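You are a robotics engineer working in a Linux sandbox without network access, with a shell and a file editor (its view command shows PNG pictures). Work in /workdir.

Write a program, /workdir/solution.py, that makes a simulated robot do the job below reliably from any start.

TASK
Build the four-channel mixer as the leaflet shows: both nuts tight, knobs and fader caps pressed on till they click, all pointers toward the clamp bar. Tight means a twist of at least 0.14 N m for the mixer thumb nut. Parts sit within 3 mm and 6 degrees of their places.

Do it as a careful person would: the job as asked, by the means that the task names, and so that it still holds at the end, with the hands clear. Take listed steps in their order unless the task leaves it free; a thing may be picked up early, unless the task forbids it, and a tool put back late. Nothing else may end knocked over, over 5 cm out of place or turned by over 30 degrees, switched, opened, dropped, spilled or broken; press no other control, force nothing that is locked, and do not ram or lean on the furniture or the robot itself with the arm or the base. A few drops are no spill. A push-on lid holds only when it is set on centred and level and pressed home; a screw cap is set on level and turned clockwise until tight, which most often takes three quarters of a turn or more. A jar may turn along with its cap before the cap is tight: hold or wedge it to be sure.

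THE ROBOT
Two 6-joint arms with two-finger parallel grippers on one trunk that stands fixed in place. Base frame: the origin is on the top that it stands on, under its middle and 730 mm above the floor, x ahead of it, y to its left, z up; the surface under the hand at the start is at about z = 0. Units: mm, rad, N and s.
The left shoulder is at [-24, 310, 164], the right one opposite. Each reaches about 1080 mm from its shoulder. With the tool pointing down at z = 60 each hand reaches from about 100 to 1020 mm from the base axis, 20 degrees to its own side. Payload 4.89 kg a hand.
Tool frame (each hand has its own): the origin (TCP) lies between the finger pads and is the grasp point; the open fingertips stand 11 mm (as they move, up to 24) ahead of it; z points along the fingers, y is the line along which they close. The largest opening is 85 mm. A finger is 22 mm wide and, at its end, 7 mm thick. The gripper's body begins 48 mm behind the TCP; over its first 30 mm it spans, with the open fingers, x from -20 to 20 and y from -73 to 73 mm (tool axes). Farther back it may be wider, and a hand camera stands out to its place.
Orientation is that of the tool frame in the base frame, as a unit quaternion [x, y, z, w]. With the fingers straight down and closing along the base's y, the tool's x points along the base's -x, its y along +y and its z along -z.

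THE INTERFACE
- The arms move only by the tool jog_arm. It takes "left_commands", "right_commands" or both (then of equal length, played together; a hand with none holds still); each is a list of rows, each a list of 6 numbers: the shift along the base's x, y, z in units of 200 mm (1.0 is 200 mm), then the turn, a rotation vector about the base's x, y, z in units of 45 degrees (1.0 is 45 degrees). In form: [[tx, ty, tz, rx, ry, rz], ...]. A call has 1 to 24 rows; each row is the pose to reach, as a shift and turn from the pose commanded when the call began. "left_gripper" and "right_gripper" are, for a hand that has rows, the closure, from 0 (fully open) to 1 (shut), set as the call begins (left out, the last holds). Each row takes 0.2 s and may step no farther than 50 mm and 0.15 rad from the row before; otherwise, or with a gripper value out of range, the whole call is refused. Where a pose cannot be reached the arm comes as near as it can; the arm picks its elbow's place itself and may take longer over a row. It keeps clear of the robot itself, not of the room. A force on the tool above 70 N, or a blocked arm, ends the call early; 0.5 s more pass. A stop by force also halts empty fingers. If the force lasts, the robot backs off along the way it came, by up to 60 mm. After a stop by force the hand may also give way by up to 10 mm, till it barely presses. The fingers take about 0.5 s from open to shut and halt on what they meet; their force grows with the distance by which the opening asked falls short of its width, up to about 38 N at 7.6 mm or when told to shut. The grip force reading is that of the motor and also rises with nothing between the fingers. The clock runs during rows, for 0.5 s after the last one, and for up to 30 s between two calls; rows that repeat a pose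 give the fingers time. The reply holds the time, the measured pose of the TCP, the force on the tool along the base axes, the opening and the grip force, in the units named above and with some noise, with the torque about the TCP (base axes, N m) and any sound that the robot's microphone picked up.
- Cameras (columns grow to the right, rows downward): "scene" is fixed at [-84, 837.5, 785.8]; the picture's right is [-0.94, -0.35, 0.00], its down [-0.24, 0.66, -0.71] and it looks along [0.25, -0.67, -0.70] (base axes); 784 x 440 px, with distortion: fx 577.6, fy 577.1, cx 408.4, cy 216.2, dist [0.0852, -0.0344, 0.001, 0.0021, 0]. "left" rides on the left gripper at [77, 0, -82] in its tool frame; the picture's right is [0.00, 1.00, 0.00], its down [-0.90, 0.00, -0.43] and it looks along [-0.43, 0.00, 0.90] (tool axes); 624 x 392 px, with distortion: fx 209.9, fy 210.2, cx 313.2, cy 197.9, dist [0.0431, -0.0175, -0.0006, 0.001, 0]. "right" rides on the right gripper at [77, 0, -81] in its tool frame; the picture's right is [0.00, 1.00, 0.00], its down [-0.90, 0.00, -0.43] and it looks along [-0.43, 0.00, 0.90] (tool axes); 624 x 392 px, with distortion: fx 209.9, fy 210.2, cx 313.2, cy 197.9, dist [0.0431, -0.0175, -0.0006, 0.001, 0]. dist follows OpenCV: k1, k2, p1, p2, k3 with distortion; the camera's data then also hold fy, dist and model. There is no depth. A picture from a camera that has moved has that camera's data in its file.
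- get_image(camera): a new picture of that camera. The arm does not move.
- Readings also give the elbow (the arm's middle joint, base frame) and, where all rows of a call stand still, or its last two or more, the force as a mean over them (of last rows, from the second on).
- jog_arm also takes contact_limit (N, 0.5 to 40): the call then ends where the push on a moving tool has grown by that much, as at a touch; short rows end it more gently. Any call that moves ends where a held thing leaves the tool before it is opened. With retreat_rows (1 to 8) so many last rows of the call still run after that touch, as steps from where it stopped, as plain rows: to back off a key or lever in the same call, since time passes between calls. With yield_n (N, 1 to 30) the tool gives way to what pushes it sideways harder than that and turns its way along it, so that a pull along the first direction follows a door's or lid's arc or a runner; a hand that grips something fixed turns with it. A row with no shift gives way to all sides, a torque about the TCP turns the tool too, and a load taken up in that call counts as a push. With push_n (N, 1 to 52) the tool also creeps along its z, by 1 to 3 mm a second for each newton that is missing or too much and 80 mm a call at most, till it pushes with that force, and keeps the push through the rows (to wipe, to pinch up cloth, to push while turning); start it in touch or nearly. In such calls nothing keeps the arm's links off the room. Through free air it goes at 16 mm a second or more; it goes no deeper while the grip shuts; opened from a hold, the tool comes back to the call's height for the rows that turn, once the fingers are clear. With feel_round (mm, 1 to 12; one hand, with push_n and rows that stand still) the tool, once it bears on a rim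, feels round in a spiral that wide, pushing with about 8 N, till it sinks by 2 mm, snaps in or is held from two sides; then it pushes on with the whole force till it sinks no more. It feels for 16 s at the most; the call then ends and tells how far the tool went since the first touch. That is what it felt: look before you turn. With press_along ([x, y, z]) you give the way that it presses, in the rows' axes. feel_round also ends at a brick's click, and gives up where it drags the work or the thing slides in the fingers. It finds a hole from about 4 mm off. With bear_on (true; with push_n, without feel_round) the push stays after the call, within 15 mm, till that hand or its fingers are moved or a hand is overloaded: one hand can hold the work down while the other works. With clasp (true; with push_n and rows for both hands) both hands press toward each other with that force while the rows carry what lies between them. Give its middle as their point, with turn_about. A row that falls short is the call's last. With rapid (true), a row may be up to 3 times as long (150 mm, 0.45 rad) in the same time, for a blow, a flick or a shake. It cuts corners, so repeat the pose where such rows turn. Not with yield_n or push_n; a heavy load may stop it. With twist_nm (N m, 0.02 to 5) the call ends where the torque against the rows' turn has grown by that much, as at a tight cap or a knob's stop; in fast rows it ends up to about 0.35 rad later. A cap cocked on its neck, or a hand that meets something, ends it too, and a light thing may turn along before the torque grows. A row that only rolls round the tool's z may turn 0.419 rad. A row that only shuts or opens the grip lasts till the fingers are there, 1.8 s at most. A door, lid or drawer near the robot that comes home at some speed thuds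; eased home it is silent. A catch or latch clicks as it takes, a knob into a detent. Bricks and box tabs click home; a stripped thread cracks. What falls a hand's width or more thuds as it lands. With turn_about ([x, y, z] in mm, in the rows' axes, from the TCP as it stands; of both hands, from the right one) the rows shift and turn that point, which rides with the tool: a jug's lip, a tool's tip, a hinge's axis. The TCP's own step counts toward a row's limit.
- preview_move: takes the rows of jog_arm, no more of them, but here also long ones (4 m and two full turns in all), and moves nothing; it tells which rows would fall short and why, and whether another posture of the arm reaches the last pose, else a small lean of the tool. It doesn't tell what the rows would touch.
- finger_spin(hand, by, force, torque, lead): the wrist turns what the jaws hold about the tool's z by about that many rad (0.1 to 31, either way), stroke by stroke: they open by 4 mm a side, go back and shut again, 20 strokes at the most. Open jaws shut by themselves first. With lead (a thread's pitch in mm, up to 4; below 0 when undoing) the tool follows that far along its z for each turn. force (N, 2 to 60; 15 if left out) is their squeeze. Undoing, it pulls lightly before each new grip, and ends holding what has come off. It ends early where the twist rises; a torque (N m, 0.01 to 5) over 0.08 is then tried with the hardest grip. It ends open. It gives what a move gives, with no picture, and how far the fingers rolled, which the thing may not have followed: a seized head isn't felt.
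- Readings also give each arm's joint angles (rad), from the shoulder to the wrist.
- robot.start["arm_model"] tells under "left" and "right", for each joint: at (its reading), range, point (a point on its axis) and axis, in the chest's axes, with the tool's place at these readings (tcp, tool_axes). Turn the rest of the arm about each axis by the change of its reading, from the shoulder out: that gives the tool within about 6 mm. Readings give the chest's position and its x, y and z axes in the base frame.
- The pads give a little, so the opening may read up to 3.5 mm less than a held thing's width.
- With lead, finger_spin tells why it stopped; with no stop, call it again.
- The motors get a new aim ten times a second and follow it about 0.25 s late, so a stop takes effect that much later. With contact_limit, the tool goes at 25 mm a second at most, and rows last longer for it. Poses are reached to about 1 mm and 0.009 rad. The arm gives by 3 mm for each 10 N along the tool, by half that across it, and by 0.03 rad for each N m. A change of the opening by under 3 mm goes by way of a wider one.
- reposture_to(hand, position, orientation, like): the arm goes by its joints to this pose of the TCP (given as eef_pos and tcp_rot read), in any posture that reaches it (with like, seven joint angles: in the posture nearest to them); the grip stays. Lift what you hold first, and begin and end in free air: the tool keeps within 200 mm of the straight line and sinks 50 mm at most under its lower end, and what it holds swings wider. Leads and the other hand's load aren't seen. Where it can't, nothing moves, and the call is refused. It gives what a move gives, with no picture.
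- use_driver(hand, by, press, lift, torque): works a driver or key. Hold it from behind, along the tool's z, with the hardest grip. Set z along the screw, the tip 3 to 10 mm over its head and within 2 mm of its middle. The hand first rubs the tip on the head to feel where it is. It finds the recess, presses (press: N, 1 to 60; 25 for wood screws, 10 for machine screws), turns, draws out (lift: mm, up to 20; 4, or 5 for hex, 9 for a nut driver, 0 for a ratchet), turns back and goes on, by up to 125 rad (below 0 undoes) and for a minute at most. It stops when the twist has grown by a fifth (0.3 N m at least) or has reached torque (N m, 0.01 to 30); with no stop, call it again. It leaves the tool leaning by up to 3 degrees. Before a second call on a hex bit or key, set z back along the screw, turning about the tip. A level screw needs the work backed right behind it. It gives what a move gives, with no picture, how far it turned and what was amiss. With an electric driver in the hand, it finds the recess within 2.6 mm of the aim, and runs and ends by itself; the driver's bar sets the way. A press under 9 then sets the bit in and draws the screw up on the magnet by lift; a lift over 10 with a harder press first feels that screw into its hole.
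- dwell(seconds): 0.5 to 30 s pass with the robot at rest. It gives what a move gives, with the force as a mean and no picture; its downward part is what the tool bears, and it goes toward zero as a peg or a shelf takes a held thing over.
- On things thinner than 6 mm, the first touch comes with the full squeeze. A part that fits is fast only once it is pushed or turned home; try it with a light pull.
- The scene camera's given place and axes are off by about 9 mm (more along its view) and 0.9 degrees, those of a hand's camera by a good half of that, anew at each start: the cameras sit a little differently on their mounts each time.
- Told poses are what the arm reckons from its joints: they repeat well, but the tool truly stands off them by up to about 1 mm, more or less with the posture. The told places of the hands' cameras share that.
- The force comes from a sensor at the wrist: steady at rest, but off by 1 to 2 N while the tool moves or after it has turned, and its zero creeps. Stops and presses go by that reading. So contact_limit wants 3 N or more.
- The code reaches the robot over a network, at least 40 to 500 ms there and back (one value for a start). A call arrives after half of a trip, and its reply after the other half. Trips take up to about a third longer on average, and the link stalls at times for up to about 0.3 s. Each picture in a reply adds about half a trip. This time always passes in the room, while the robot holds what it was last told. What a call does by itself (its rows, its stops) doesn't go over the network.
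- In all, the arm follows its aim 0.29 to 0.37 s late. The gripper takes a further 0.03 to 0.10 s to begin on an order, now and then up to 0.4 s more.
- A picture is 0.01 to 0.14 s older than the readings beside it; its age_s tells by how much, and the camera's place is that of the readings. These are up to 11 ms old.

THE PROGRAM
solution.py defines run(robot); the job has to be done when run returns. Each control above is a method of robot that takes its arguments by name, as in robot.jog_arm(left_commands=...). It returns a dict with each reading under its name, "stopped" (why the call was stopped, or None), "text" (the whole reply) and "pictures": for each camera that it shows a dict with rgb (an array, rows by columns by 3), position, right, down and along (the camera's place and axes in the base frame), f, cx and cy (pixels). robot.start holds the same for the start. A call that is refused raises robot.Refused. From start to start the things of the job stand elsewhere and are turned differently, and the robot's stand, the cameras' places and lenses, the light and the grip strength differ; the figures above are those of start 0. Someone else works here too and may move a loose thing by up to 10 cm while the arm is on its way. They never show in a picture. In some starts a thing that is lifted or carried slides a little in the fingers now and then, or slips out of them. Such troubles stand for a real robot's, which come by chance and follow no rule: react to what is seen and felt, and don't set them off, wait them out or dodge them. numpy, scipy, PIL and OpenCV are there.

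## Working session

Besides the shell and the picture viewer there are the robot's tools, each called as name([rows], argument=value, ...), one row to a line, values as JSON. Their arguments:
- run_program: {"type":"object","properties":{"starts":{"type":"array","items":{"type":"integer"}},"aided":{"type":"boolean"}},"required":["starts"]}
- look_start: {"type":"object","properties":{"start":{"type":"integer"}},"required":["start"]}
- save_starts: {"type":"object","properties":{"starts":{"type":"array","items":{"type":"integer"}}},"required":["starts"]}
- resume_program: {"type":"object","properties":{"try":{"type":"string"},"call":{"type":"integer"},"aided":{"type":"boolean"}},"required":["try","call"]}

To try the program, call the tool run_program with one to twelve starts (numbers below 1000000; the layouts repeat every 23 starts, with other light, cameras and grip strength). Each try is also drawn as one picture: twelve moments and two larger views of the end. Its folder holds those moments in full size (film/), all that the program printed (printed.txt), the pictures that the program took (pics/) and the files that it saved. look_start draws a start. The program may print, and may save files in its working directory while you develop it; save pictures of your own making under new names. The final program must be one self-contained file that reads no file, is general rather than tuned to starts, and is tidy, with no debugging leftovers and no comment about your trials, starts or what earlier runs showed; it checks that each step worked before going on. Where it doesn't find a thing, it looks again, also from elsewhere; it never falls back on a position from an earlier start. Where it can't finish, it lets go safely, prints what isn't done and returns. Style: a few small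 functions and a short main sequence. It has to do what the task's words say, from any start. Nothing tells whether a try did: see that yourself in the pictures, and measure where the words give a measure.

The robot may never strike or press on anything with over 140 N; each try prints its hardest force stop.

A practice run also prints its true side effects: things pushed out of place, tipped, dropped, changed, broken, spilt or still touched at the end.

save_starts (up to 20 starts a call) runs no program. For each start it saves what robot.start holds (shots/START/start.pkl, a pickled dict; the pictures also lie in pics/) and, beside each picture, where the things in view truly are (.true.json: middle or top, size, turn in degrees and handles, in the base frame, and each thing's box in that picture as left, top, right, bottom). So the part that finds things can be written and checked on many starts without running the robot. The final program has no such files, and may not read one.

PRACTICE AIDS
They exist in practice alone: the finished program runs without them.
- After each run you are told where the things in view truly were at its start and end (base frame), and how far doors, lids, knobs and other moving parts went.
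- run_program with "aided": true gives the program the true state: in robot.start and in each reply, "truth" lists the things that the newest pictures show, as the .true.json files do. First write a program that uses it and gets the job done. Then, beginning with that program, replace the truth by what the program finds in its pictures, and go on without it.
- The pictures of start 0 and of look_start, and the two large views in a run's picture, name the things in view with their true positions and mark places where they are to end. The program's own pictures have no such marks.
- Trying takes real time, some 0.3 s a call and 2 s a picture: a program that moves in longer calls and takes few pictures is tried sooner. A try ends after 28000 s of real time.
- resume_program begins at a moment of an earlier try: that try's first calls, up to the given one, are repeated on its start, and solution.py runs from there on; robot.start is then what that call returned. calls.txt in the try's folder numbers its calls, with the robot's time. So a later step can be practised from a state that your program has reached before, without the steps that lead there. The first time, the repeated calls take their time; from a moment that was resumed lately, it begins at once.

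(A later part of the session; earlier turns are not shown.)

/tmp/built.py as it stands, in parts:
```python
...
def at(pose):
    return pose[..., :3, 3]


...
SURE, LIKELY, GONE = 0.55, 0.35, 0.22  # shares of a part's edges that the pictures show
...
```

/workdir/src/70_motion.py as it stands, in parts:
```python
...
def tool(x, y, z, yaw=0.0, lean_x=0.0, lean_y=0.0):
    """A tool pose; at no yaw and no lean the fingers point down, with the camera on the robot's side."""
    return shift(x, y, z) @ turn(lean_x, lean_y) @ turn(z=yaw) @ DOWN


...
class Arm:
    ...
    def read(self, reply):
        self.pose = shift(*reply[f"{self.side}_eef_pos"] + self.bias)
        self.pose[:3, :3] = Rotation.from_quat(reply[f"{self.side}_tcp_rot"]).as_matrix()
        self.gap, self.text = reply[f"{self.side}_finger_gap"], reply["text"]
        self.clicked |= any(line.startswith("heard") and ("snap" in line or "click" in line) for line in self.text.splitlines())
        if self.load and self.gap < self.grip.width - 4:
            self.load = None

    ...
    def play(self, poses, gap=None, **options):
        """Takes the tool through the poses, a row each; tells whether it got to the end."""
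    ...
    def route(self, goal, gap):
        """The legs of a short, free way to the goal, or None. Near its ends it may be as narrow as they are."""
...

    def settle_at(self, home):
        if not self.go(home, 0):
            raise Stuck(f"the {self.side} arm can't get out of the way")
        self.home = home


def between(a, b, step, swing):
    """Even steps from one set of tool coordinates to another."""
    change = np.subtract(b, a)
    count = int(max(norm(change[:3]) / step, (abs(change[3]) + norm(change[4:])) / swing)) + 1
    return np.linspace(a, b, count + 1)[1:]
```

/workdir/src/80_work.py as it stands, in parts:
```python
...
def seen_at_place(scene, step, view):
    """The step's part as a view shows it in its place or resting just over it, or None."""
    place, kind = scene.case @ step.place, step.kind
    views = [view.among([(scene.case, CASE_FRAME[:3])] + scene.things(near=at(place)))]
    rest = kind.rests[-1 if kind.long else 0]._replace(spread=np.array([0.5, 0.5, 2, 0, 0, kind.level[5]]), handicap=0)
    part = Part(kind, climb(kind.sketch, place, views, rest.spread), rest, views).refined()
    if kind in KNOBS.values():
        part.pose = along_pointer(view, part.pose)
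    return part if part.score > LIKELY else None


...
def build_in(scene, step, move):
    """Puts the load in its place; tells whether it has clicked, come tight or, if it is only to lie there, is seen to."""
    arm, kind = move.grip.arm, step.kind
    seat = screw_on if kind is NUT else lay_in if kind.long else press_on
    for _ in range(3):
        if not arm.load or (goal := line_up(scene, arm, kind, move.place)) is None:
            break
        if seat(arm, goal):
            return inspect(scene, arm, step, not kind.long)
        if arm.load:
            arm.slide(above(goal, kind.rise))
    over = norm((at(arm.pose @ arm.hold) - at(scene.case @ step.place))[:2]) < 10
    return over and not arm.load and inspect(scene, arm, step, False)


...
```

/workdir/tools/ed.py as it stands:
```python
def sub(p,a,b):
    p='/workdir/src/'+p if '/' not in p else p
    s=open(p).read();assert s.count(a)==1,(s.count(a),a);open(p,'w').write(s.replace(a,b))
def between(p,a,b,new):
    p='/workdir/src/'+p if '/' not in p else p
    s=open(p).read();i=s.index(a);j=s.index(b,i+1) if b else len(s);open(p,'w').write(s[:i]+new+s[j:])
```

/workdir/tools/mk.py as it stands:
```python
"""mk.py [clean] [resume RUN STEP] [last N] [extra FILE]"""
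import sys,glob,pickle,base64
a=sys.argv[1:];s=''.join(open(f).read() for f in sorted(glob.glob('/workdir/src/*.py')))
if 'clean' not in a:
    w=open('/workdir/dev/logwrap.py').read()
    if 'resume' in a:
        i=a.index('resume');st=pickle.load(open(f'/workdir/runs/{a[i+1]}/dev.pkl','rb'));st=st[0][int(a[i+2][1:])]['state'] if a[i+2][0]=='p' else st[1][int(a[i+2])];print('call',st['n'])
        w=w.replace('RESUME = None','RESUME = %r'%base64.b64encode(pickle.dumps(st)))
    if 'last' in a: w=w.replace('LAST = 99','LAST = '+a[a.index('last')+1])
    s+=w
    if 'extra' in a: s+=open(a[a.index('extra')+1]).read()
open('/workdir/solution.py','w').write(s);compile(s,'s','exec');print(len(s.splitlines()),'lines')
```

resume_program(try="020_start9", call=80, aided=true)

```text
start 9: the program ran to its end; ended at 269 s after 52 calls; force stops 0; side effects: none; picture: runs/023_start9/film.png
truly, at the start (base frame, mm): red channel strip middle [293.0, 381.0, 35.0], turned -88.0 degrees; yellow channel strip middle [293.0, 245.0, 35.0], turned -91.0 degrees; green channel strip middle [289.0, 480.0, 35.0], turned 57.0 degrees; blue channel strip middle [293.0, 313.0, 35.0], turned -92.0 degrees; clamp bar middle [153.0, -154.0, 5.0], turned 77.0 degrees; mixer thumb nut middle [362.0, -174.0, 16.0], turned 176.0 degrees; mixer thumb nut middle [202.0, -339.0, 7.0], turned -42.0 degrees; red mixer knob middle [456.0, 16.0, 9.0], turned 85.0 degrees; red mixer knob middle [173.0, -20.0, 9.0], turned -2.0 degrees; yellow mixer knob middle [131.0, 6.0, 9.0], turned -7.0 degrees; yellow mixer knob middle [486.0, -57.0, 9.0], turned -102.0 degrees; green mixer knob middle [331.0, -328.0, 9.0], turned 8.0 degrees; green mixer knob middle [312.0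, -165.0, 18.0], turned 109.0 degrees; blue mixer knob middle [460.0, -289.0, 9.0], turned 128.0 degrees; blue mixer knob middle [468.0, -19.0, 9.0], turned -151.0 degrees; fader cap middle [100.0, -177.0, 6.0], turned 75.0 degrees
truly, at the end (base frame, mm): red channel strip middle [291.0, 141.0, 46.0], turned -88.0 degrees; yellow channel strip middle [291.0, 103.0, 46.0], turned -88.0 degrees; green channel strip middle [292.0, 65.0, 46.0], turned -88.0 degrees; blue channel strip middle [293.0, 27.0, 46.0], turned -88.0 degrees; clamp bar middle [153.0, -154.0, 5.0], turned 77.0 degrees; mixer thumb nut middle [362.0, -174.0, 16.0], turned 176.0 degrees; mixer thumb nut middle [202.0, -339.0, 7.0], turned -42.0 degrees; red mixer knob middle [456.0, 16.0, 9.0], turned 85.0 degrees; red mixer knob middle [173.0, -20.0, 9.0], turned -2.0 degrees; yellow mixer knob middle [131.0, 6.0, 9.0], turned -7.0 degrees; yellow mixer knob middle [486.0, -57.0, 9.0], turned -102.0 degrees; green mixer knob middle [331.0, -328.0, 9.0], turned 8.0 degrees; green mixer knob middle [312.0, -165.0, 18.0], turned 109.0 degrees; blue mixer knob middle [460.0, -289.0, 9.0], turned 128.0 degrees; blue mixer knob middle [468.0, -19.0, 9.0], turned -151.0 degrees; fader cap middle [100.0, -177.0, 6.0], turned 75.0 degrees
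Stopped: dev stop. Not done: clamp bar, thumb nut, thumb nut, red knob, red knob, yellow knob, yellow knob, green knob, green knob, blue knob, blue knob, fader cap, fader cap, fader cap, fader cap.
calls 131 clock 268.5 cpu 22
```

```bash
cd /workdir; awk '/STEP 3/{exit}1' runs/023_start9/log.txt | grep -E "#|stopped|PIC" | cut -c1-190
```

```text
80 169s l find>go g=0.0 n=3 [292.9 64.5 110.7 y-179 t0] gap 0.0 F [2.8, 1.0, -2.7] Tz 0.03 stopped in row 1 (left hand): the held thing left the tool; the commanded pose is now the measured 
82 PIC left find
85 PIC right find
   # admit green strip [297.7 59.3 77.6 y4 t25] s0.66 E(2.0 -3.7 24.4 y3.0 T0) 
87 PIC right study
   # admit green strip [290.0 66.7 50.5 y2 t4] s0.64 E(-3.5 2.0 -3.5 y0.9 T0) 
   # review green strip [297.7 59.3 77.6 y4 t25] s0.66 E(2.0 -3.7 24.4 y3.0 T0) -> False missing [] 
   # plan green strip [290.0 66.7 50.5 y2 t4] s0.64 E(-3.5 2.0 -3.5 y0.9 T0) right w8 o20 c3.6 [231.0 63.2 85.9 y92 t4] -> [254.5 -219.7 42.9 y-69 t0] (4s cpu)
89 PIC right fetch>come_down
   # admit green strip [292.8 63.8 55.1 y1 t0] s0.64 E(-0.3 -1.2 1.1 y-0.5 T0) 
   # review green strip [290.0 66.7 50.5 y2 t4] s0.64 E(-3.5 2.0 -3.5 y0.9 T0) -> True missing [] 
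   # fetch OK 
95 PIC right set_down
   # measure_hold True [ -1.15 -62.84  36.48] [-0.   0.   0.8] [256.0 -220.4 58.0 y-70 t0] E(2.0 -0.3 -2.0 y-1.3 T1) 
   # plan green strip [254.5 -219.7 42.9 y-69 t0] s1.00 E(0.5 0.3 -17.1 y-0.4 T1) right w37 o49 c0.6 [254.5 -219.7 60.8 y111 t0] -> place 
101 PIC right fetch>come_down
   # admit green strip [252.6 -218.7 42.9 y-69 t0] s0.80 E(0.6 0.3 -0.1 y-0.9 T0) 
   # review green strip [254.5 -219.7 42.9 y-69 t0] s1.00 E(2.5 -0.7 -0.1 y-1.4 T0) -> True missing [] 
   # fetch OK 
107 PIC right line_up
   # measure_hold True [ 0.11  0.15 17.89] [ 0.  -0.   0.4] [294.2 64.6 97.2 y1 t0] E(0.2 -0.4 -0.8 y-0.7 T0) 
   # follow_case True 292.7 83.6 0.90 
   # line_up [292.9 64.8 71.9 y-179 t0] 
109 226s r lay_in>lower contact_limit=4 n=2 [293.3 64.7 99.6 y-179 t0] gap 37.2 F [-0.3, -1.1, -2.9] Tz 0.03 stopped in row 2 (right hand): the force on the tool changed by as much as was as
111 236s r lay_in>lower push_n=9 feel_round=3 n=5 [292.7 62.8 75.3 y-179 t3] gap 36.9 F [0.2, -0.3, 0.7] Tz -0.02 the right tool went since the first touch: [-0.5, -1.8, -0.7] | stopped in r
   # lay_in OK 
114 PIC right inspect
   # follow_case True 292.7 83.7 0.79 
   # seen_at_place green strip [293.2 64.1 54.1 y1 t0] s0.87 E(0.2 -0.9 0.1 y-0.9 T0) PLACE E(-0.0 -0.3 0.0 y-1.2 T0) 
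   # build_in OK 
```

```bash
cd /workdir && cat > /tmp/e.py <<'E'
exec(open('tools/ed.py').read())
sub('src/80_work.py','    return part if part.score > LIKELY else None','    return part if part.score > 0.45 and at(part.pose)[2] > at(place)[2] - 4 else None')
between('src/70_motion.py','        for _ in range(3):\n            legs, pace','    def settle_at','''        load = self.load
        for _ in range(3):
            legs, pace = self.route(goal, self.gap if gap is None else gap), (45, 0.14) if load else (55, 0.33)
            if not legs:
                break
            if self.play([tool(*point) for a, b in legs for point in (*between(a, b, *pace), b)], gap, rapid=not load):
                return True
            if self.load is not load or "left the tool" not in self.text:
                break
        return False

''')
E
python /tmp/e.py; python tools/mk.py; cat /tmp/m2.txt
```

```text
1548 lines
NOPLAN green knob 12 casey 32 [69. 18.  8.] yaw -23 [ 0. -1.  0.] [] 18s
knob tip bad 1 of 25 time mean 9 max 29
```

run_program(starts=[9,10,11,14,17,4,1,2], aided=true)

```text
start 9: the program ran to its end; ended at 902 s after 462 calls; force stops 0; side effects: none; picture: runs/024_start9/film.png
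truly, at the start (base frame, mm): red channel strip middle [293.0, 381.0, 35.0], turned -88.0 degrees; yellow channel strip middle [293.0, 245.0, 35.0], turned -91.0 degrees; green channel strip middle [289.0, 480.0, 35.0], turned 57.0 degrees; blue channel strip middle [293.0, 313.0, 35.0], turned -92.0 degrees; clamp bar middle [153.0, -154.0, 5.0], turned 77.0 degrees; mixer thumb nut middle [362.0, -174.0, 16.0], turned 176.0 degrees; mixer thumb nut middle [202.0, -339.0, 7.0], turned -42.0 degrees; red mixer knob middle [456.0, 16.0, 9.0], turned 85.0 degrees; red mixer knob middle [173.0, -20.0, 9.0], turned -2.0 degrees; yellow mixer knob middle [131.0, 6.0, 9.0], turned -7.0 degrees; yellow mixer knob middle [486.0, -57.0, 9.0], turned -102.0 degrees; green mixer knob middle [331.0, -328.0, 9.0], turned 8.0 degrees; green mixer knob middle [312.0, -165.0, 18.0], turned 109.0 degrees; blue mixer knob middle [460.0, -289.0, 9.0], turned 128.0 degrees; blue mixer knob middle [468.0, -19.0, 9.0], turned -151.0 degrees; fader cap middle [100.0, -177.0, 6.0], turned 75.0 degrees
truly, at the end (base frame, mm): red channel strip middle [292.0, 140.0, 46.0], turned -90.0 degrees; yellow channel strip middle [292.0, 102.0, 46.0], turned -90.0 degrees; green channel strip middle [292.0, 65.0, 46.0], turned -90.0 degrees; blue channel strip middle [293.0, 26.0, 46.0], turned -90.0 degrees; clamp bar middle [352.0, 83.0, 59.0], turned 90.0 degrees; mixer thumb nut middle [352.0, 179.0, 71.0], turned 123.0 degrees; mixer thumb nut middle [353.0, -13.0, 71.0], turned -103.0 degrees; red mixer knob middle [291.0, 140.0, 63.0], turned -89.0 degrees; red mixer knob middle [324.0, 140.0, 63.0], turned -90.0 degrees; yellow mixer knob middle [324.0, 102.0, 63.0], turned -88.0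 degrees; yellow mixer knob middle [291.0, 102.0, 63.0], turned -89.0 degrees; green mixer knob middle [291.0, 65.0, 63.0], turned -90.0 degrees; green mixer knob middle [324.0, 65.0, 63.0], turned -91.0 degrees; blue mixer knob middle [325.0, 26.0, 63.0], turned -90.0 degrees; blue mixer knob middle [292.0, 26.0, 63.0], turned -90.0 degrees; fader cap middle [257.0, 26.0, 62.0], turned 92.0 degrees
The mixer is built.
calls 462 clock 902.4 cpu 106

start 10: the program ran to its end; ended at 1128 s after 533 calls; force stops 0; side effects: none; picture: runs/024_start10/film.png
truly, at the start (base frame, mm): red channel strip middle [290.0, 315.0, 35.0], turned 108.0 degrees; yellow channel strip middle [293.0, 195.0, 35.0], turned -91.0 degrees; green channel strip middle [258.0, 488.0, 26.0], turned -153.0 degrees; blue channel strip middle [167.0, 130.0, 29.0], turned -176.0 degrees; clamp bar middle [217.0, -230.0, 14.0], turned -90.0 degrees; mixer thumb nut middle [48.0, -137.0, 7.0], turned 144.0 degrees; mixer thumb nut middle [274.0, -459.0, 7.0], turned 163.0 degrees; red mixer knob middle [344.0, -323.0, 18.0], turned -147.0 degrees; red mixer knob middle [450.0, -302.0, 9.0], turned 97.0 degrees; yellow mixer knob middle [452.0, 18.0, 9.0], turned -97.0 degrees; yellow mixer knob middle [299.0, -401.0, 9.0], turned 124.0 degrees; green mixer knob middle [479.0, -30.0, 9.0], turned -94.0 degrees; green mixer knob middle [414.0, -308.0, 8.0], turned -94.0 degrees; blue mixer knob middle [121.0, -73.0, 9.0], turned 29.0 degrees; blue mixer knob middle [258.0, -362.0, 18.0], turned -159.0 degrees; fader cap middle [91.0, -125.0, 7.0], turned 130.0 degrees
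truly, at the end (base frame, mm): red channel strip middle [292.0, 89.0, 46.0], turned -91.0 degrees; yellow channel strip middle [292.0, 51.0, 46.0], turned -90.0 degrees; green channel strip middle [291.0, 13.0, 46.0], turned -90.0 degrees; blue channel strip middle [291.0, -24.0, 46.0], turned -91.0 degrees; clamp bar middle [351.0, 31.0, 59.0], turned -91.0 degrees; mixer thumb nut middle [352.0, 128.0, 71.0], turned 107.0 degrees; mixer thumb nut middle [350.0, -64.0, 71.0], turned 128.0 degrees; red mixer knob middle [324.0, 89.0, 63.0], turned -91.0 degrees; red mixer knob middle [291.0, 89.0, 63.0], turned -90.0 degrees; yellow mixer knob middle [291.0, 51.0, 63.0], turned -90.0 degrees; yellow mixer knob middle [324.0, 51.0, 63.0], turned -90.0 degrees; green mixer knob middle [323.0, 13.0, 63.0], turned -90.0 degrees; green mixer knob middle [290.0, 13.0, 63.0], turned -91.0 degrees; blue mixer knob middle [323.0, -25.0, 63.0], turned -91.0 degrees; blue mixer knob middle [290.0, -24.0, 63.0], turned -91.0 degrees; fader cap middle [256.0, 90.0, 62.0], turned 90.0 degrees
The mixer is built.
calls 533 clock 1127.7 cpu 217

start 11: the program ran to its end; ended at 920 s after 460 calls; force stops 0; side effects: none; picture: runs/024_start11/film.png
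truly, at the start (base frame, mm): red channel strip middle [293.0, 331.0, 35.0], turned -88.0 degrees; yellow channel strip middle [293.0, 195.0, 35.0], turned -91.0 degrees; green channel strip middle [347.0, 473.0, 31.0], turned 155.0 degrees; blue channel strip middle [249.0, 276.0, 35.0], turned -90.0 degrees; clamp bar middle [454.0, -147.0, 5.0], turned 87.0 degrees; mixer thumb nut middle [437.0, -304.0, 7.0], turned -165.0 degrees; mixer thumb nut middle [387.0, -255.0, 16.0], turned 112.0 degrees; red mixer knob middle [181.0, -378.0, 9.0], turned -40.0 degrees; red mixer knob middle [146.0, -74.0, 9.0], turned -174.0 degrees; yellow mixer knob middle [439.0, 42.0, 9.0], turned 100.0 degrees; yellow mixer knob middle [142.0, -229.0, 9.0], turned 172.0 degrees; green mixer knob middle [149.0, -151.0, 9.0], turned 128.0 degrees; green mixer knob middle [441.0, -2.0, 9.0], turned 126.0 degrees; blue mixer knob middle [215.0, -204.0, 18.0], turned 84.0 degrees; blue mixer knob middle [218.0, -338.0, 18.0], turned 72.0 degrees; fader cap middle [171.0, 18.0, 6.0], turned -34.0 degrees
truly, at the end (base frame, mm): red channel strip middle [293.0, 90.0, 46.0], turned -90.0 degrees; yellow channel strip middle [293.0, 52.0, 46.0], turned -90.0 degrees; green channel strip middle [294.0, 14.0, 46.0], turned -90.0 degrees; blue channel strip middle [293.0, -24.0, 46.0], turned -90.0 degrees; clamp bar middle [354.0, 32.0, 59.0], turned 90.0 degrees; mixer thumb nut middle [353.0, -63.0, 71.0], turned 168.0 degrees; mixer thumb nut middle [353.0, 129.0, 71.0], turned 86.0 degrees; red mixer knob middle [292.0, 90.0, 63.0], turned -92.0 degrees; red mixer knob middle [325.0, 90.0, 63.0], turned -89.0 degrees; yellow mixer knob middle [292.0, 52.0, 63.0], turned -89.0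 degrees; yellow mixer knob middle [325.0, 52.0, 63.0], turned -89.0 degrees; green mixer knob middle [293.0, 14.0, 63.0], turned -88.0 degrees; green mixer knob middle [326.0, 14.0, 63.0], turned -91.0 degrees; blue mixer knob middle [325.0, -24.0, 63.0], turned -90.0 degrees; blue mixer knob middle [292.0, -24.0, 63.0], turned -91.0 degrees; fader cap middle [257.0, -23.0, 62.0], turned 88.0 degrees
The mixer is built.
calls 460 clock 920.3 cpu 150

start 14: the program ran to its end; ended at 930 s after 467 calls; force stops 0; side effects: none; picture: runs/024_start14/film.png
truly, at the start (base frame, mm): red channel strip middle [312.0, 379.0, 26.0], turned 103.0 degrees; yellow channel strip middle [293.0, 95.0, 35.0], turned -91.0 degrees; green channel strip middle [293.0, 299.0, 35.0], turned -89.0 degrees; blue channel strip middle [177.0, 182.0, 33.0], turned -67.0 degrees; clamp bar middle [452.0, -415.0, 10.0], turned 121.0 degrees; mixer thumb nut middle [168.0, -215.0, 7.0], turned -65.0 degrees; mixer thumb nut middle [267.0, -464.0, 16.0], turned -160.0 degrees; red mixer knob middle [359.0, -485.0, 8.0], turned -179.0 degrees; red mixer knob middle [427.0, -147.0, 9.0], turned -116.0 degrees; yellow mixer knob middle [216.0, -551.0, 9.0], turned -157.0 degrees; yellow mixer knob middle [1.0, -174.0, 9.0], turned -42.0 degrees; green mixer knob middle [438.0, -232.0, 9.0], turned 99.0 degrees; green mixer knob middle [275.0, -568.0, 9.0], turned -152.0 degrees; blue mixer knob middle [150.0, -30.0, 9.0], turned -61.0 degrees; blue mixer knob middle [90.0, -81.0, 9.0], turned 59.0 degrees; fader cap middle [130.0, -84.0, 7.0], turned -15.0 degrees
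truly, at the end (base frame, mm): red channel strip middle [294.0, -9.0, 46.0], turned -91.0 degrees; yellow channel strip middle [293.0, -46.0, 46.0], turned -92.0 degrees; green channel strip middle [291.0, -85.0, 46.0], turned -92.0 degrees; blue channel strip middle [290.0, -123.0, 46.0], turned -92.0 degrees; clamp bar middle [352.0, -67.0, 59.0], turned 88.0 degrees; mixer thumb nut middle [349.0, -163.0, 71.0], turned -93.0 degrees; mixer thumb nut middle [354.0, 29.0, 71.0], turned 150.0 degrees; red mixer knob middle [293.0, -9.0, 63.0], turned -91.0 degrees; red mixer knob middle [326.0, -9.0, 63.0], turned -92.0 degrees; yellow mixer knob middle [292.0, -46.0, 63.0], turned -91.0 degrees; yellow mixer knob middle [325.0, -47.0, 63.0], turned -92.0 degrees; green mixer knob middle [290.0, -85.0, 63.0], turned -92.0 degrees; green mixer knob middle [323.0, -86.0, 63.0], turned -91.0 degrees; blue mixer knob middle [322.0, -124.0, 63.0], turned -92.0 degrees; blue mixer knob middle [289.0, -123.0, 63.0], turned -92.0 degrees; fader cap middle [258.0, -8.0, 62.0], turned -89.0 degrees
The mixer is built.
calls 467 clock 930.0 cpu 161

start 17: the program ran to its end; ended at 1000 s after 510 calls; force stops 0; side effects: none; picture: runs/024_start17/film.png
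truly, at the start (base frame, mm): red channel strip middle [246.0, 345.0, 35.0], turned -96.0 degrees; yellow channel strip middle [293.0, 195.0, 35.0], turned -91.0 degrees; green channel strip middle [281.0, 456.0, 32.0], turned 41.0 degrees; blue channel strip middle [320.0, 259.0, 35.0], turned 90.0 degrees; clamp bar middle [217.0, -230.0, 14.0], turned -90.0 degrees; mixer thumb nut middle [285.0, -381.0, 11.0], turned -179.0 degrees; mixer thumb nut middle [179.0, -286.0, 8.0], turned -96.0 degrees; red mixer knob middle [354.0, -315.0, 18.0], turned -106.0 degrees; red mixer knob middle [418.0, -404.0, 9.0], turned -32.0 degrees; yellow mixer knob middle [453.0, -202.0, 9.0], turned 7.0 degrees; yellow mixer knob middle [392.0, -358.0, 18.0], turned -113.0 degrees; green mixer knob middle [479.0, -291.0, 9.0], turned -101.0 degrees; green mixer knob middle [124.0, -83.0, 9.0], turned 68.0 degrees; blue mixer knob middle [417.0, -197.0, 9.0], turned 34.0 degrees; blue mixer knob middle [94.0, 32.0, 9.0], turned -70.0 degrees; fader cap middle [156.0, 146.0, 7.0], turned -176.0 degrees
truly, at the end (base frame, mm): red channel strip middle [290.0, 91.0, 46.0], turned -90.0 degrees; yellow channel strip middle [290.0, 53.0, 46.0], turned -90.0 degrees; green channel strip middle [289.0, 15.0, 46.0], turned -90.0 degrees; blue channel strip middle [289.0, -23.0, 46.0], turned -90.0 degrees; clamp bar middle [349.0, 34.0, 59.0], turned -90.0 degrees; mixer thumb nut middle [350.0, 130.0, 71.0], turned 71.0 degrees; mixer thumb nut middle [349.0, -62.0, 71.0], turned -107.0 degrees; red mixer knob middle [289.0, 91.0, 63.0], turned -90.0 degrees; red mixer knob middle [322.0, 91.0, 63.0], turned -89.0 degrees; yellow mixer knob middle [322.0, 53.0, 63.0], turned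 -89.0 degrees; yellow mixer knob middle [289.0, 53.0, 63.0], turned -90.0 degrees; green mixer knob middle [288.0, 15.0, 63.0], turned -90.0 degrees; green mixer knob middle [321.0, 15.0, 63.0], turned -91.0 degrees; blue mixer knob middle [321.0, -23.0, 63.0], turned -90.0 degrees; blue mixer knob middle [288.0, -23.0, 63.0], turned -90.0 degrees; fader cap middle [254.0, 91.0, 62.0], turned -91.0 degrees
The mixer is built.
calls 510 clock 1000.2 cpu 184

start 4: the program ran to its end; ended at 1035 s after 490 calls; force stops 1, the hardest at 70 N; side effects: none; picture: runs/024_start4/film.png
truly, at the start (base frame, mm): red channel strip middle [219.0, 344.0, 35.0], turned 103.0 degrees; yellow channel strip middle [450.0, -67.0, 26.0], turned 29.0 degrees; green channel strip middle [235.0, 469.0, 31.0], turned 155.0 degrees; blue channel strip middle [293.0, 263.0, 35.0], turned -92.0 degrees; clamp bar middle [217.0, -230.0, 14.0], turned -90.0 degrees; mixer thumb nut middle [88.0, -73.0, 7.0], turned 161.0 degrees; mixer thumb nut middle [462.0, -245.0, 7.0], turned 94.0 degrees; red mixer knob middle [102.0, -119.0, 9.0], turned -172.0 degrees; red mixer knob middle [469.0, -163.0, 9.0], turned 155.0 degrees; yellow mixer knob middle [163.0, 132.0, 9.0], turned 76.0 degrees; yellow mixer knob middle [180.0, -121.0, 9.0], turned -175.0 degrees; green mixer knob middle [264.0, -229.0, 18.0], turned 20.0 degrees; green mixer knob middle [168.0, -17.0, 9.0], turned 21.0 degrees; blue mixer knob middle [386.0, -289.0, 18.0], turned -151.0 degrees; blue mixer knob middle [345.0, -244.0, 18.0], turned -169.0 degrees; fader cap middle [178.0, -52.0, 11.0], turned -74.0 degrees
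truly, at the end (base frame, mm): red channel strip middle [293.0, 88.0, 46.0], turned -91.0 degrees; yellow channel strip middle [293.0, 49.0, 46.0], turned -90.0 degrees; green channel strip middle [292.0, 12.0, 46.0], turned -91.0 degrees; blue channel strip middle [292.0, -27.0, 46.0], turned -90.0 degrees; clamp bar middle [352.0, 30.0, 59.0], turned -90.0 degrees; mixer thumb nut middle [354.0, 126.0, 71.0], turned 114.0 degrees; mixer thumb nut middle [352.0, -66.0, 71.0], turned 49.0 degrees; red mixer knob middle [325.0, 87.0, 63.0], turned -89.0 degrees; red mixer knob middle [292.0, 88.0, 63.0], turned -90.0 degrees; yellow mixer knob middle [325.0, 49.0, 63.0], turned -89.0 degrees; yellow mixer knob middle [292.0, 49.0, 63.0], turned -91.0 degrees; green mixer knob middle [291.0, 12.0, 63.0], turned -89.0 degrees; green mixer knob middle [324.0, 11.0, 63.0], turned -91.0 degrees; blue mixer knob middle [291.0, -27.0, 63.0], turned -91.0 degrees; blue mixer knob middle [324.0, -27.0, 63.0], turned -91.0 degrees; fader cap middle [257.0, 49.0, 62.0], turned -91.0 degrees
The mixer is built.
calls 490 clock 1035.2 cpu 172

start 1: the program ran to its end; ended at 880 s after 456 calls; force stops 0; side effects: none; picture: runs/024_start1/film.png
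truly, at the start (base frame, mm): red channel strip middle [293.0, 331.0, 35.0], turned -88.0 degrees; yellow channel strip middle [293.0, 195.0, 35.0], turned -91.0 degrees; green channel strip middle [292.0, 485.0, 26.0], turned 92.0 degrees; blue channel strip middle [293.0, 263.0, 35.0], turned -92.0 degrees; clamp bar middle [176.0, -230.0, 13.0], turned -173.0 degrees; mixer thumb nut middle [457.0, -255.0, 7.0], turned 150.0 degrees; mixer thumb nut middle [477.0, -349.0, 7.0], turned -10.0 degrees; red mixer knob middle [362.0, -460.0, 9.0], turned 43.0 degrees; red mixer knob middle [351.0, -268.0, 18.0], turned -112.0 degrees; yellow mixer knob middle [150.0, -320.0, 9.0], turned 13.0 degrees; yellow mixer knob middle [179.0, 16.0, 9.0], turned 4.0 degrees; green mixer knob middle [448.0, -301.0, 9.0], turned 73.0 degrees; green mixer knob middle [440.0, -76.0, 9.0], turned -148.0 degrees; blue mixer knob middle [385.0, -402.0, 9.0], turned -48.0 degrees; blue mixer knob middle [470.0, -130.0, 9.0], turned -170.0 degrees; fader cap middle [432.0, -207.0, 7.0], turned -101.0 degrees
truly, at the end (base frame, mm): red channel strip middle [293.0, 89.0, 46.0], turned -91.0 degrees; yellow channel strip middle [292.0, 51.0, 46.0], turned -91.0 degrees; green channel strip middle [292.0, 13.0, 46.0], turned -91.0 degrees; blue channel strip middle [291.0, -25.0, 46.0], turned -91.0 degrees; clamp bar middle [352.0, 31.0, 59.0], turned -91.0 degrees; mixer thumb nut middle [350.0, -65.0, 71.0], turned 106.0 degrees; mixer thumb nut middle [354.0, 127.0, 71.0], turned -49.0 degrees; red mixer knob middle [325.0, 88.0, 63.0], turned -91.0 degrees; red mixer knob middle [292.0, 89.0, 63.0], turned -91.0 degrees; yellow mixer knob middle [324.0, 50.0, 63.0], turned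 -90.0 degrees; yellow mixer knob middle [291.0, 51.0, 63.0], turned -91.0 degrees; green mixer knob middle [324.0, 12.0, 63.0], turned -91.0 degrees; green mixer knob middle [291.0, 13.0, 63.0], turned -91.0 degrees; blue mixer knob middle [323.0, -26.0, 63.0], turned -90.0 degrees; blue mixer knob middle [290.0, -25.0, 63.0], turned -92.0 degrees; fader cap middle [257.0, 89.0, 62.0], turned -88.0 degrees
The mixer is built.
calls 456 clock 879.9 cpu 146

start 2: the program ran to its end; ended at 1112 s after 471 calls; force stops 0; side effects: none; picture: runs/024_start2/film.png
truly, at the start (base frame, mm): red channel strip middle [293.0, 331.0, 35.0], turned -88.0 degrees; yellow channel strip middle [107.0, 91.0, 26.0], turned 17.0 degrees; green channel strip middle [311.0, 481.0, 31.0], turned -15.0 degrees; blue channel strip middle [293.0, 263.0, 35.0], turned -92.0 degrees; clamp bar middle [217.0, -230.0, 14.0], turned -90.0 degrees; mixer thumb nut middle [181.0, -377.0, 7.0], turned -35.0 degrees; mixer thumb nut middle [303.0, -419.0, 7.0], turned 113.0 degrees; red mixer knob middle [405.0, -252.0, 9.0], turned 69.0 degrees; red mixer knob middle [341.0, -202.0, 18.0], turned 82.0 degrees; yellow mixer knob middle [433.0, 7.0, 9.0], turned -151.0 degrees; yellow mixer knob middle [107.0, -275.0, 9.0], turned -79.0 degrees; green mixer knob middle [149.0, -77.0, 9.0], turned 66.0 degrees; green mixer knob middle [133.0, -235.0, 9.0], turned -92.0 degrees; blue mixer knob middle [474.0, -21.0, 9.0], turned 166.0 degrees; blue mixer knob middle [368.0, -386.0, 8.0], turned 0.0 degrees; fader cap middle [266.0, -333.0, 16.0], turned -172.0 degrees
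truly, at the end (base frame, mm): red channel strip middle [290.0, 91.0, 46.0], turned -90.0 degrees; yellow channel strip middle [289.0, 52.0, 46.0], turned -90.0 degrees; green channel strip middle [289.0, 14.0, 46.0], turned -90.0 degrees; blue channel strip middle [289.0, -24.0, 46.0], turned -90.0 degrees; clamp bar middle [349.0, 34.0, 59.0], turned -90.0 degrees; mixer thumb nut middle [350.0, 129.0, 71.0], turned -17.0 degrees; mixer thumb nut middle [349.0, -63.0, 71.0], turned 69.0 degrees; red mixer knob middle [289.0, 91.0, 63.0], turned -90.0 degrees; red mixer knob middle [322.0, 90.0, 63.0], turned -89.0 degrees; yellow mixer knob middle [288.0, 52.0, 63.0], turned -89.0 degrees; yellow mixer knob middle [321.0, 52.0, 63.0], turned -89.0 degrees; green mixer knob middle [321.0, 14.0, 63.0], turned -90.0 degrees; green mixer knob middle [288.0, 14.0, 63.0], turned -89.0 degrees; blue mixer knob middle [321.0, -24.0, 63.0], turned -90.0 degrees; blue mixer knob middle [288.0, -24.0, 63.0], turned -90.0 degrees; fader cap middle [253.0, 14.0, 62.0], turned -90.0 degrees
The mixer is built.
calls 471 clock 1111.7 cpu 109
```

```bash
cd /workdir && ls runs | tail -20 && wc -l src/*.py && cat /tmp/m2.txt 2>/dev/null | tail -20
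```

```text
018_start7
019_start21
019_start6
019_start7
019_start8
020_start19
020_start3
020_start6
020_start9
021_start3
022_start3
023_start9
024_start1
024_start10
024_start11
024_start14
024_start17
024_start2
024_start4
024_start9
   17 src/00_head.py
   56 src/10_geom.py
  129 src/20_shapes.py
  207 src/30_vision.py
   84 src/40_arm.py
   60 src/50_kinds.py
  199 src/60_scene.py
  140 src/70_motion.py
  144 src/75_plan.py
  410 src/80_work.py
 1446 total
NOPLAN green knob 12 casey 32 [69. 18.  8.] yaw -23 [ 0. -1.  0.] [] 18s
knob tip bad 1 of 25 time mean 9 max 29
NOPLAN fader cap 18 casey -118 [ 21. 102.   7.] yaw 101 [ 0.  0. -1.] ['drag', 'drag', 'drag', 'drag', 'drag'] 109s
NOPLAN fader cap 15 casey 82 [162. -56.  10.] yaw -54 [-0.6  0.8  0. ] ['drag', 'drag', 'drag', 'drag', 'drag'] 387s
NOPLAN fader cap 17 casey -18 [ 414. -113.   10.] yaw 162 [ 1.  -0.3  0. ] ['drag', 'drag', 'drag', 'drag', 'st'] 172s
NOPLAN fader cap 17 casey -18 [ 434. -373.    7.] yaw 101 [ 0.  0. -1.] ['drag', 'drag', 'drag', 'drag', 'drag'] 88s
NOPLAN fader cap 15 casey -118 [118.  19.   7.] yaw -29 [-0. -0. -1.] ['drag', 'drag', 'drag', 'drag', 'drag'] 83s
NOPLAN fader cap 15 casey -18 [ 428. -474.    7.] yaw 72 [ 0. -0. -1.] ['drag', 'drag', 'drag', 'drag', 'drag'] 71s
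NOPLAN fader cap 18 casey 32 [ 141. -232.    7.] yaw -72 [-0. -0. -1.] ['drag', 'drag', 'drag', 'drag', 'drag'] 112s
NOPLAN fader cap 16 casey 82 [ 291. -344.   10.] yaw 176 [ 1.  -0.1  0. ] ['drag', 'drag', 'drag', 'drag', 'drag'] 161s
cap tip bad 8 of 25 time mean 59 max 387
NOPLAN thumb nut 6 casey -18 [ 414. -113.    7.] yaw 69 [ 0. -0. -1.] ['drag', 'drag', 'drag', 'st', 'st'] 165s
nut tip bad 1 of 25 time mean 29 max 165
```

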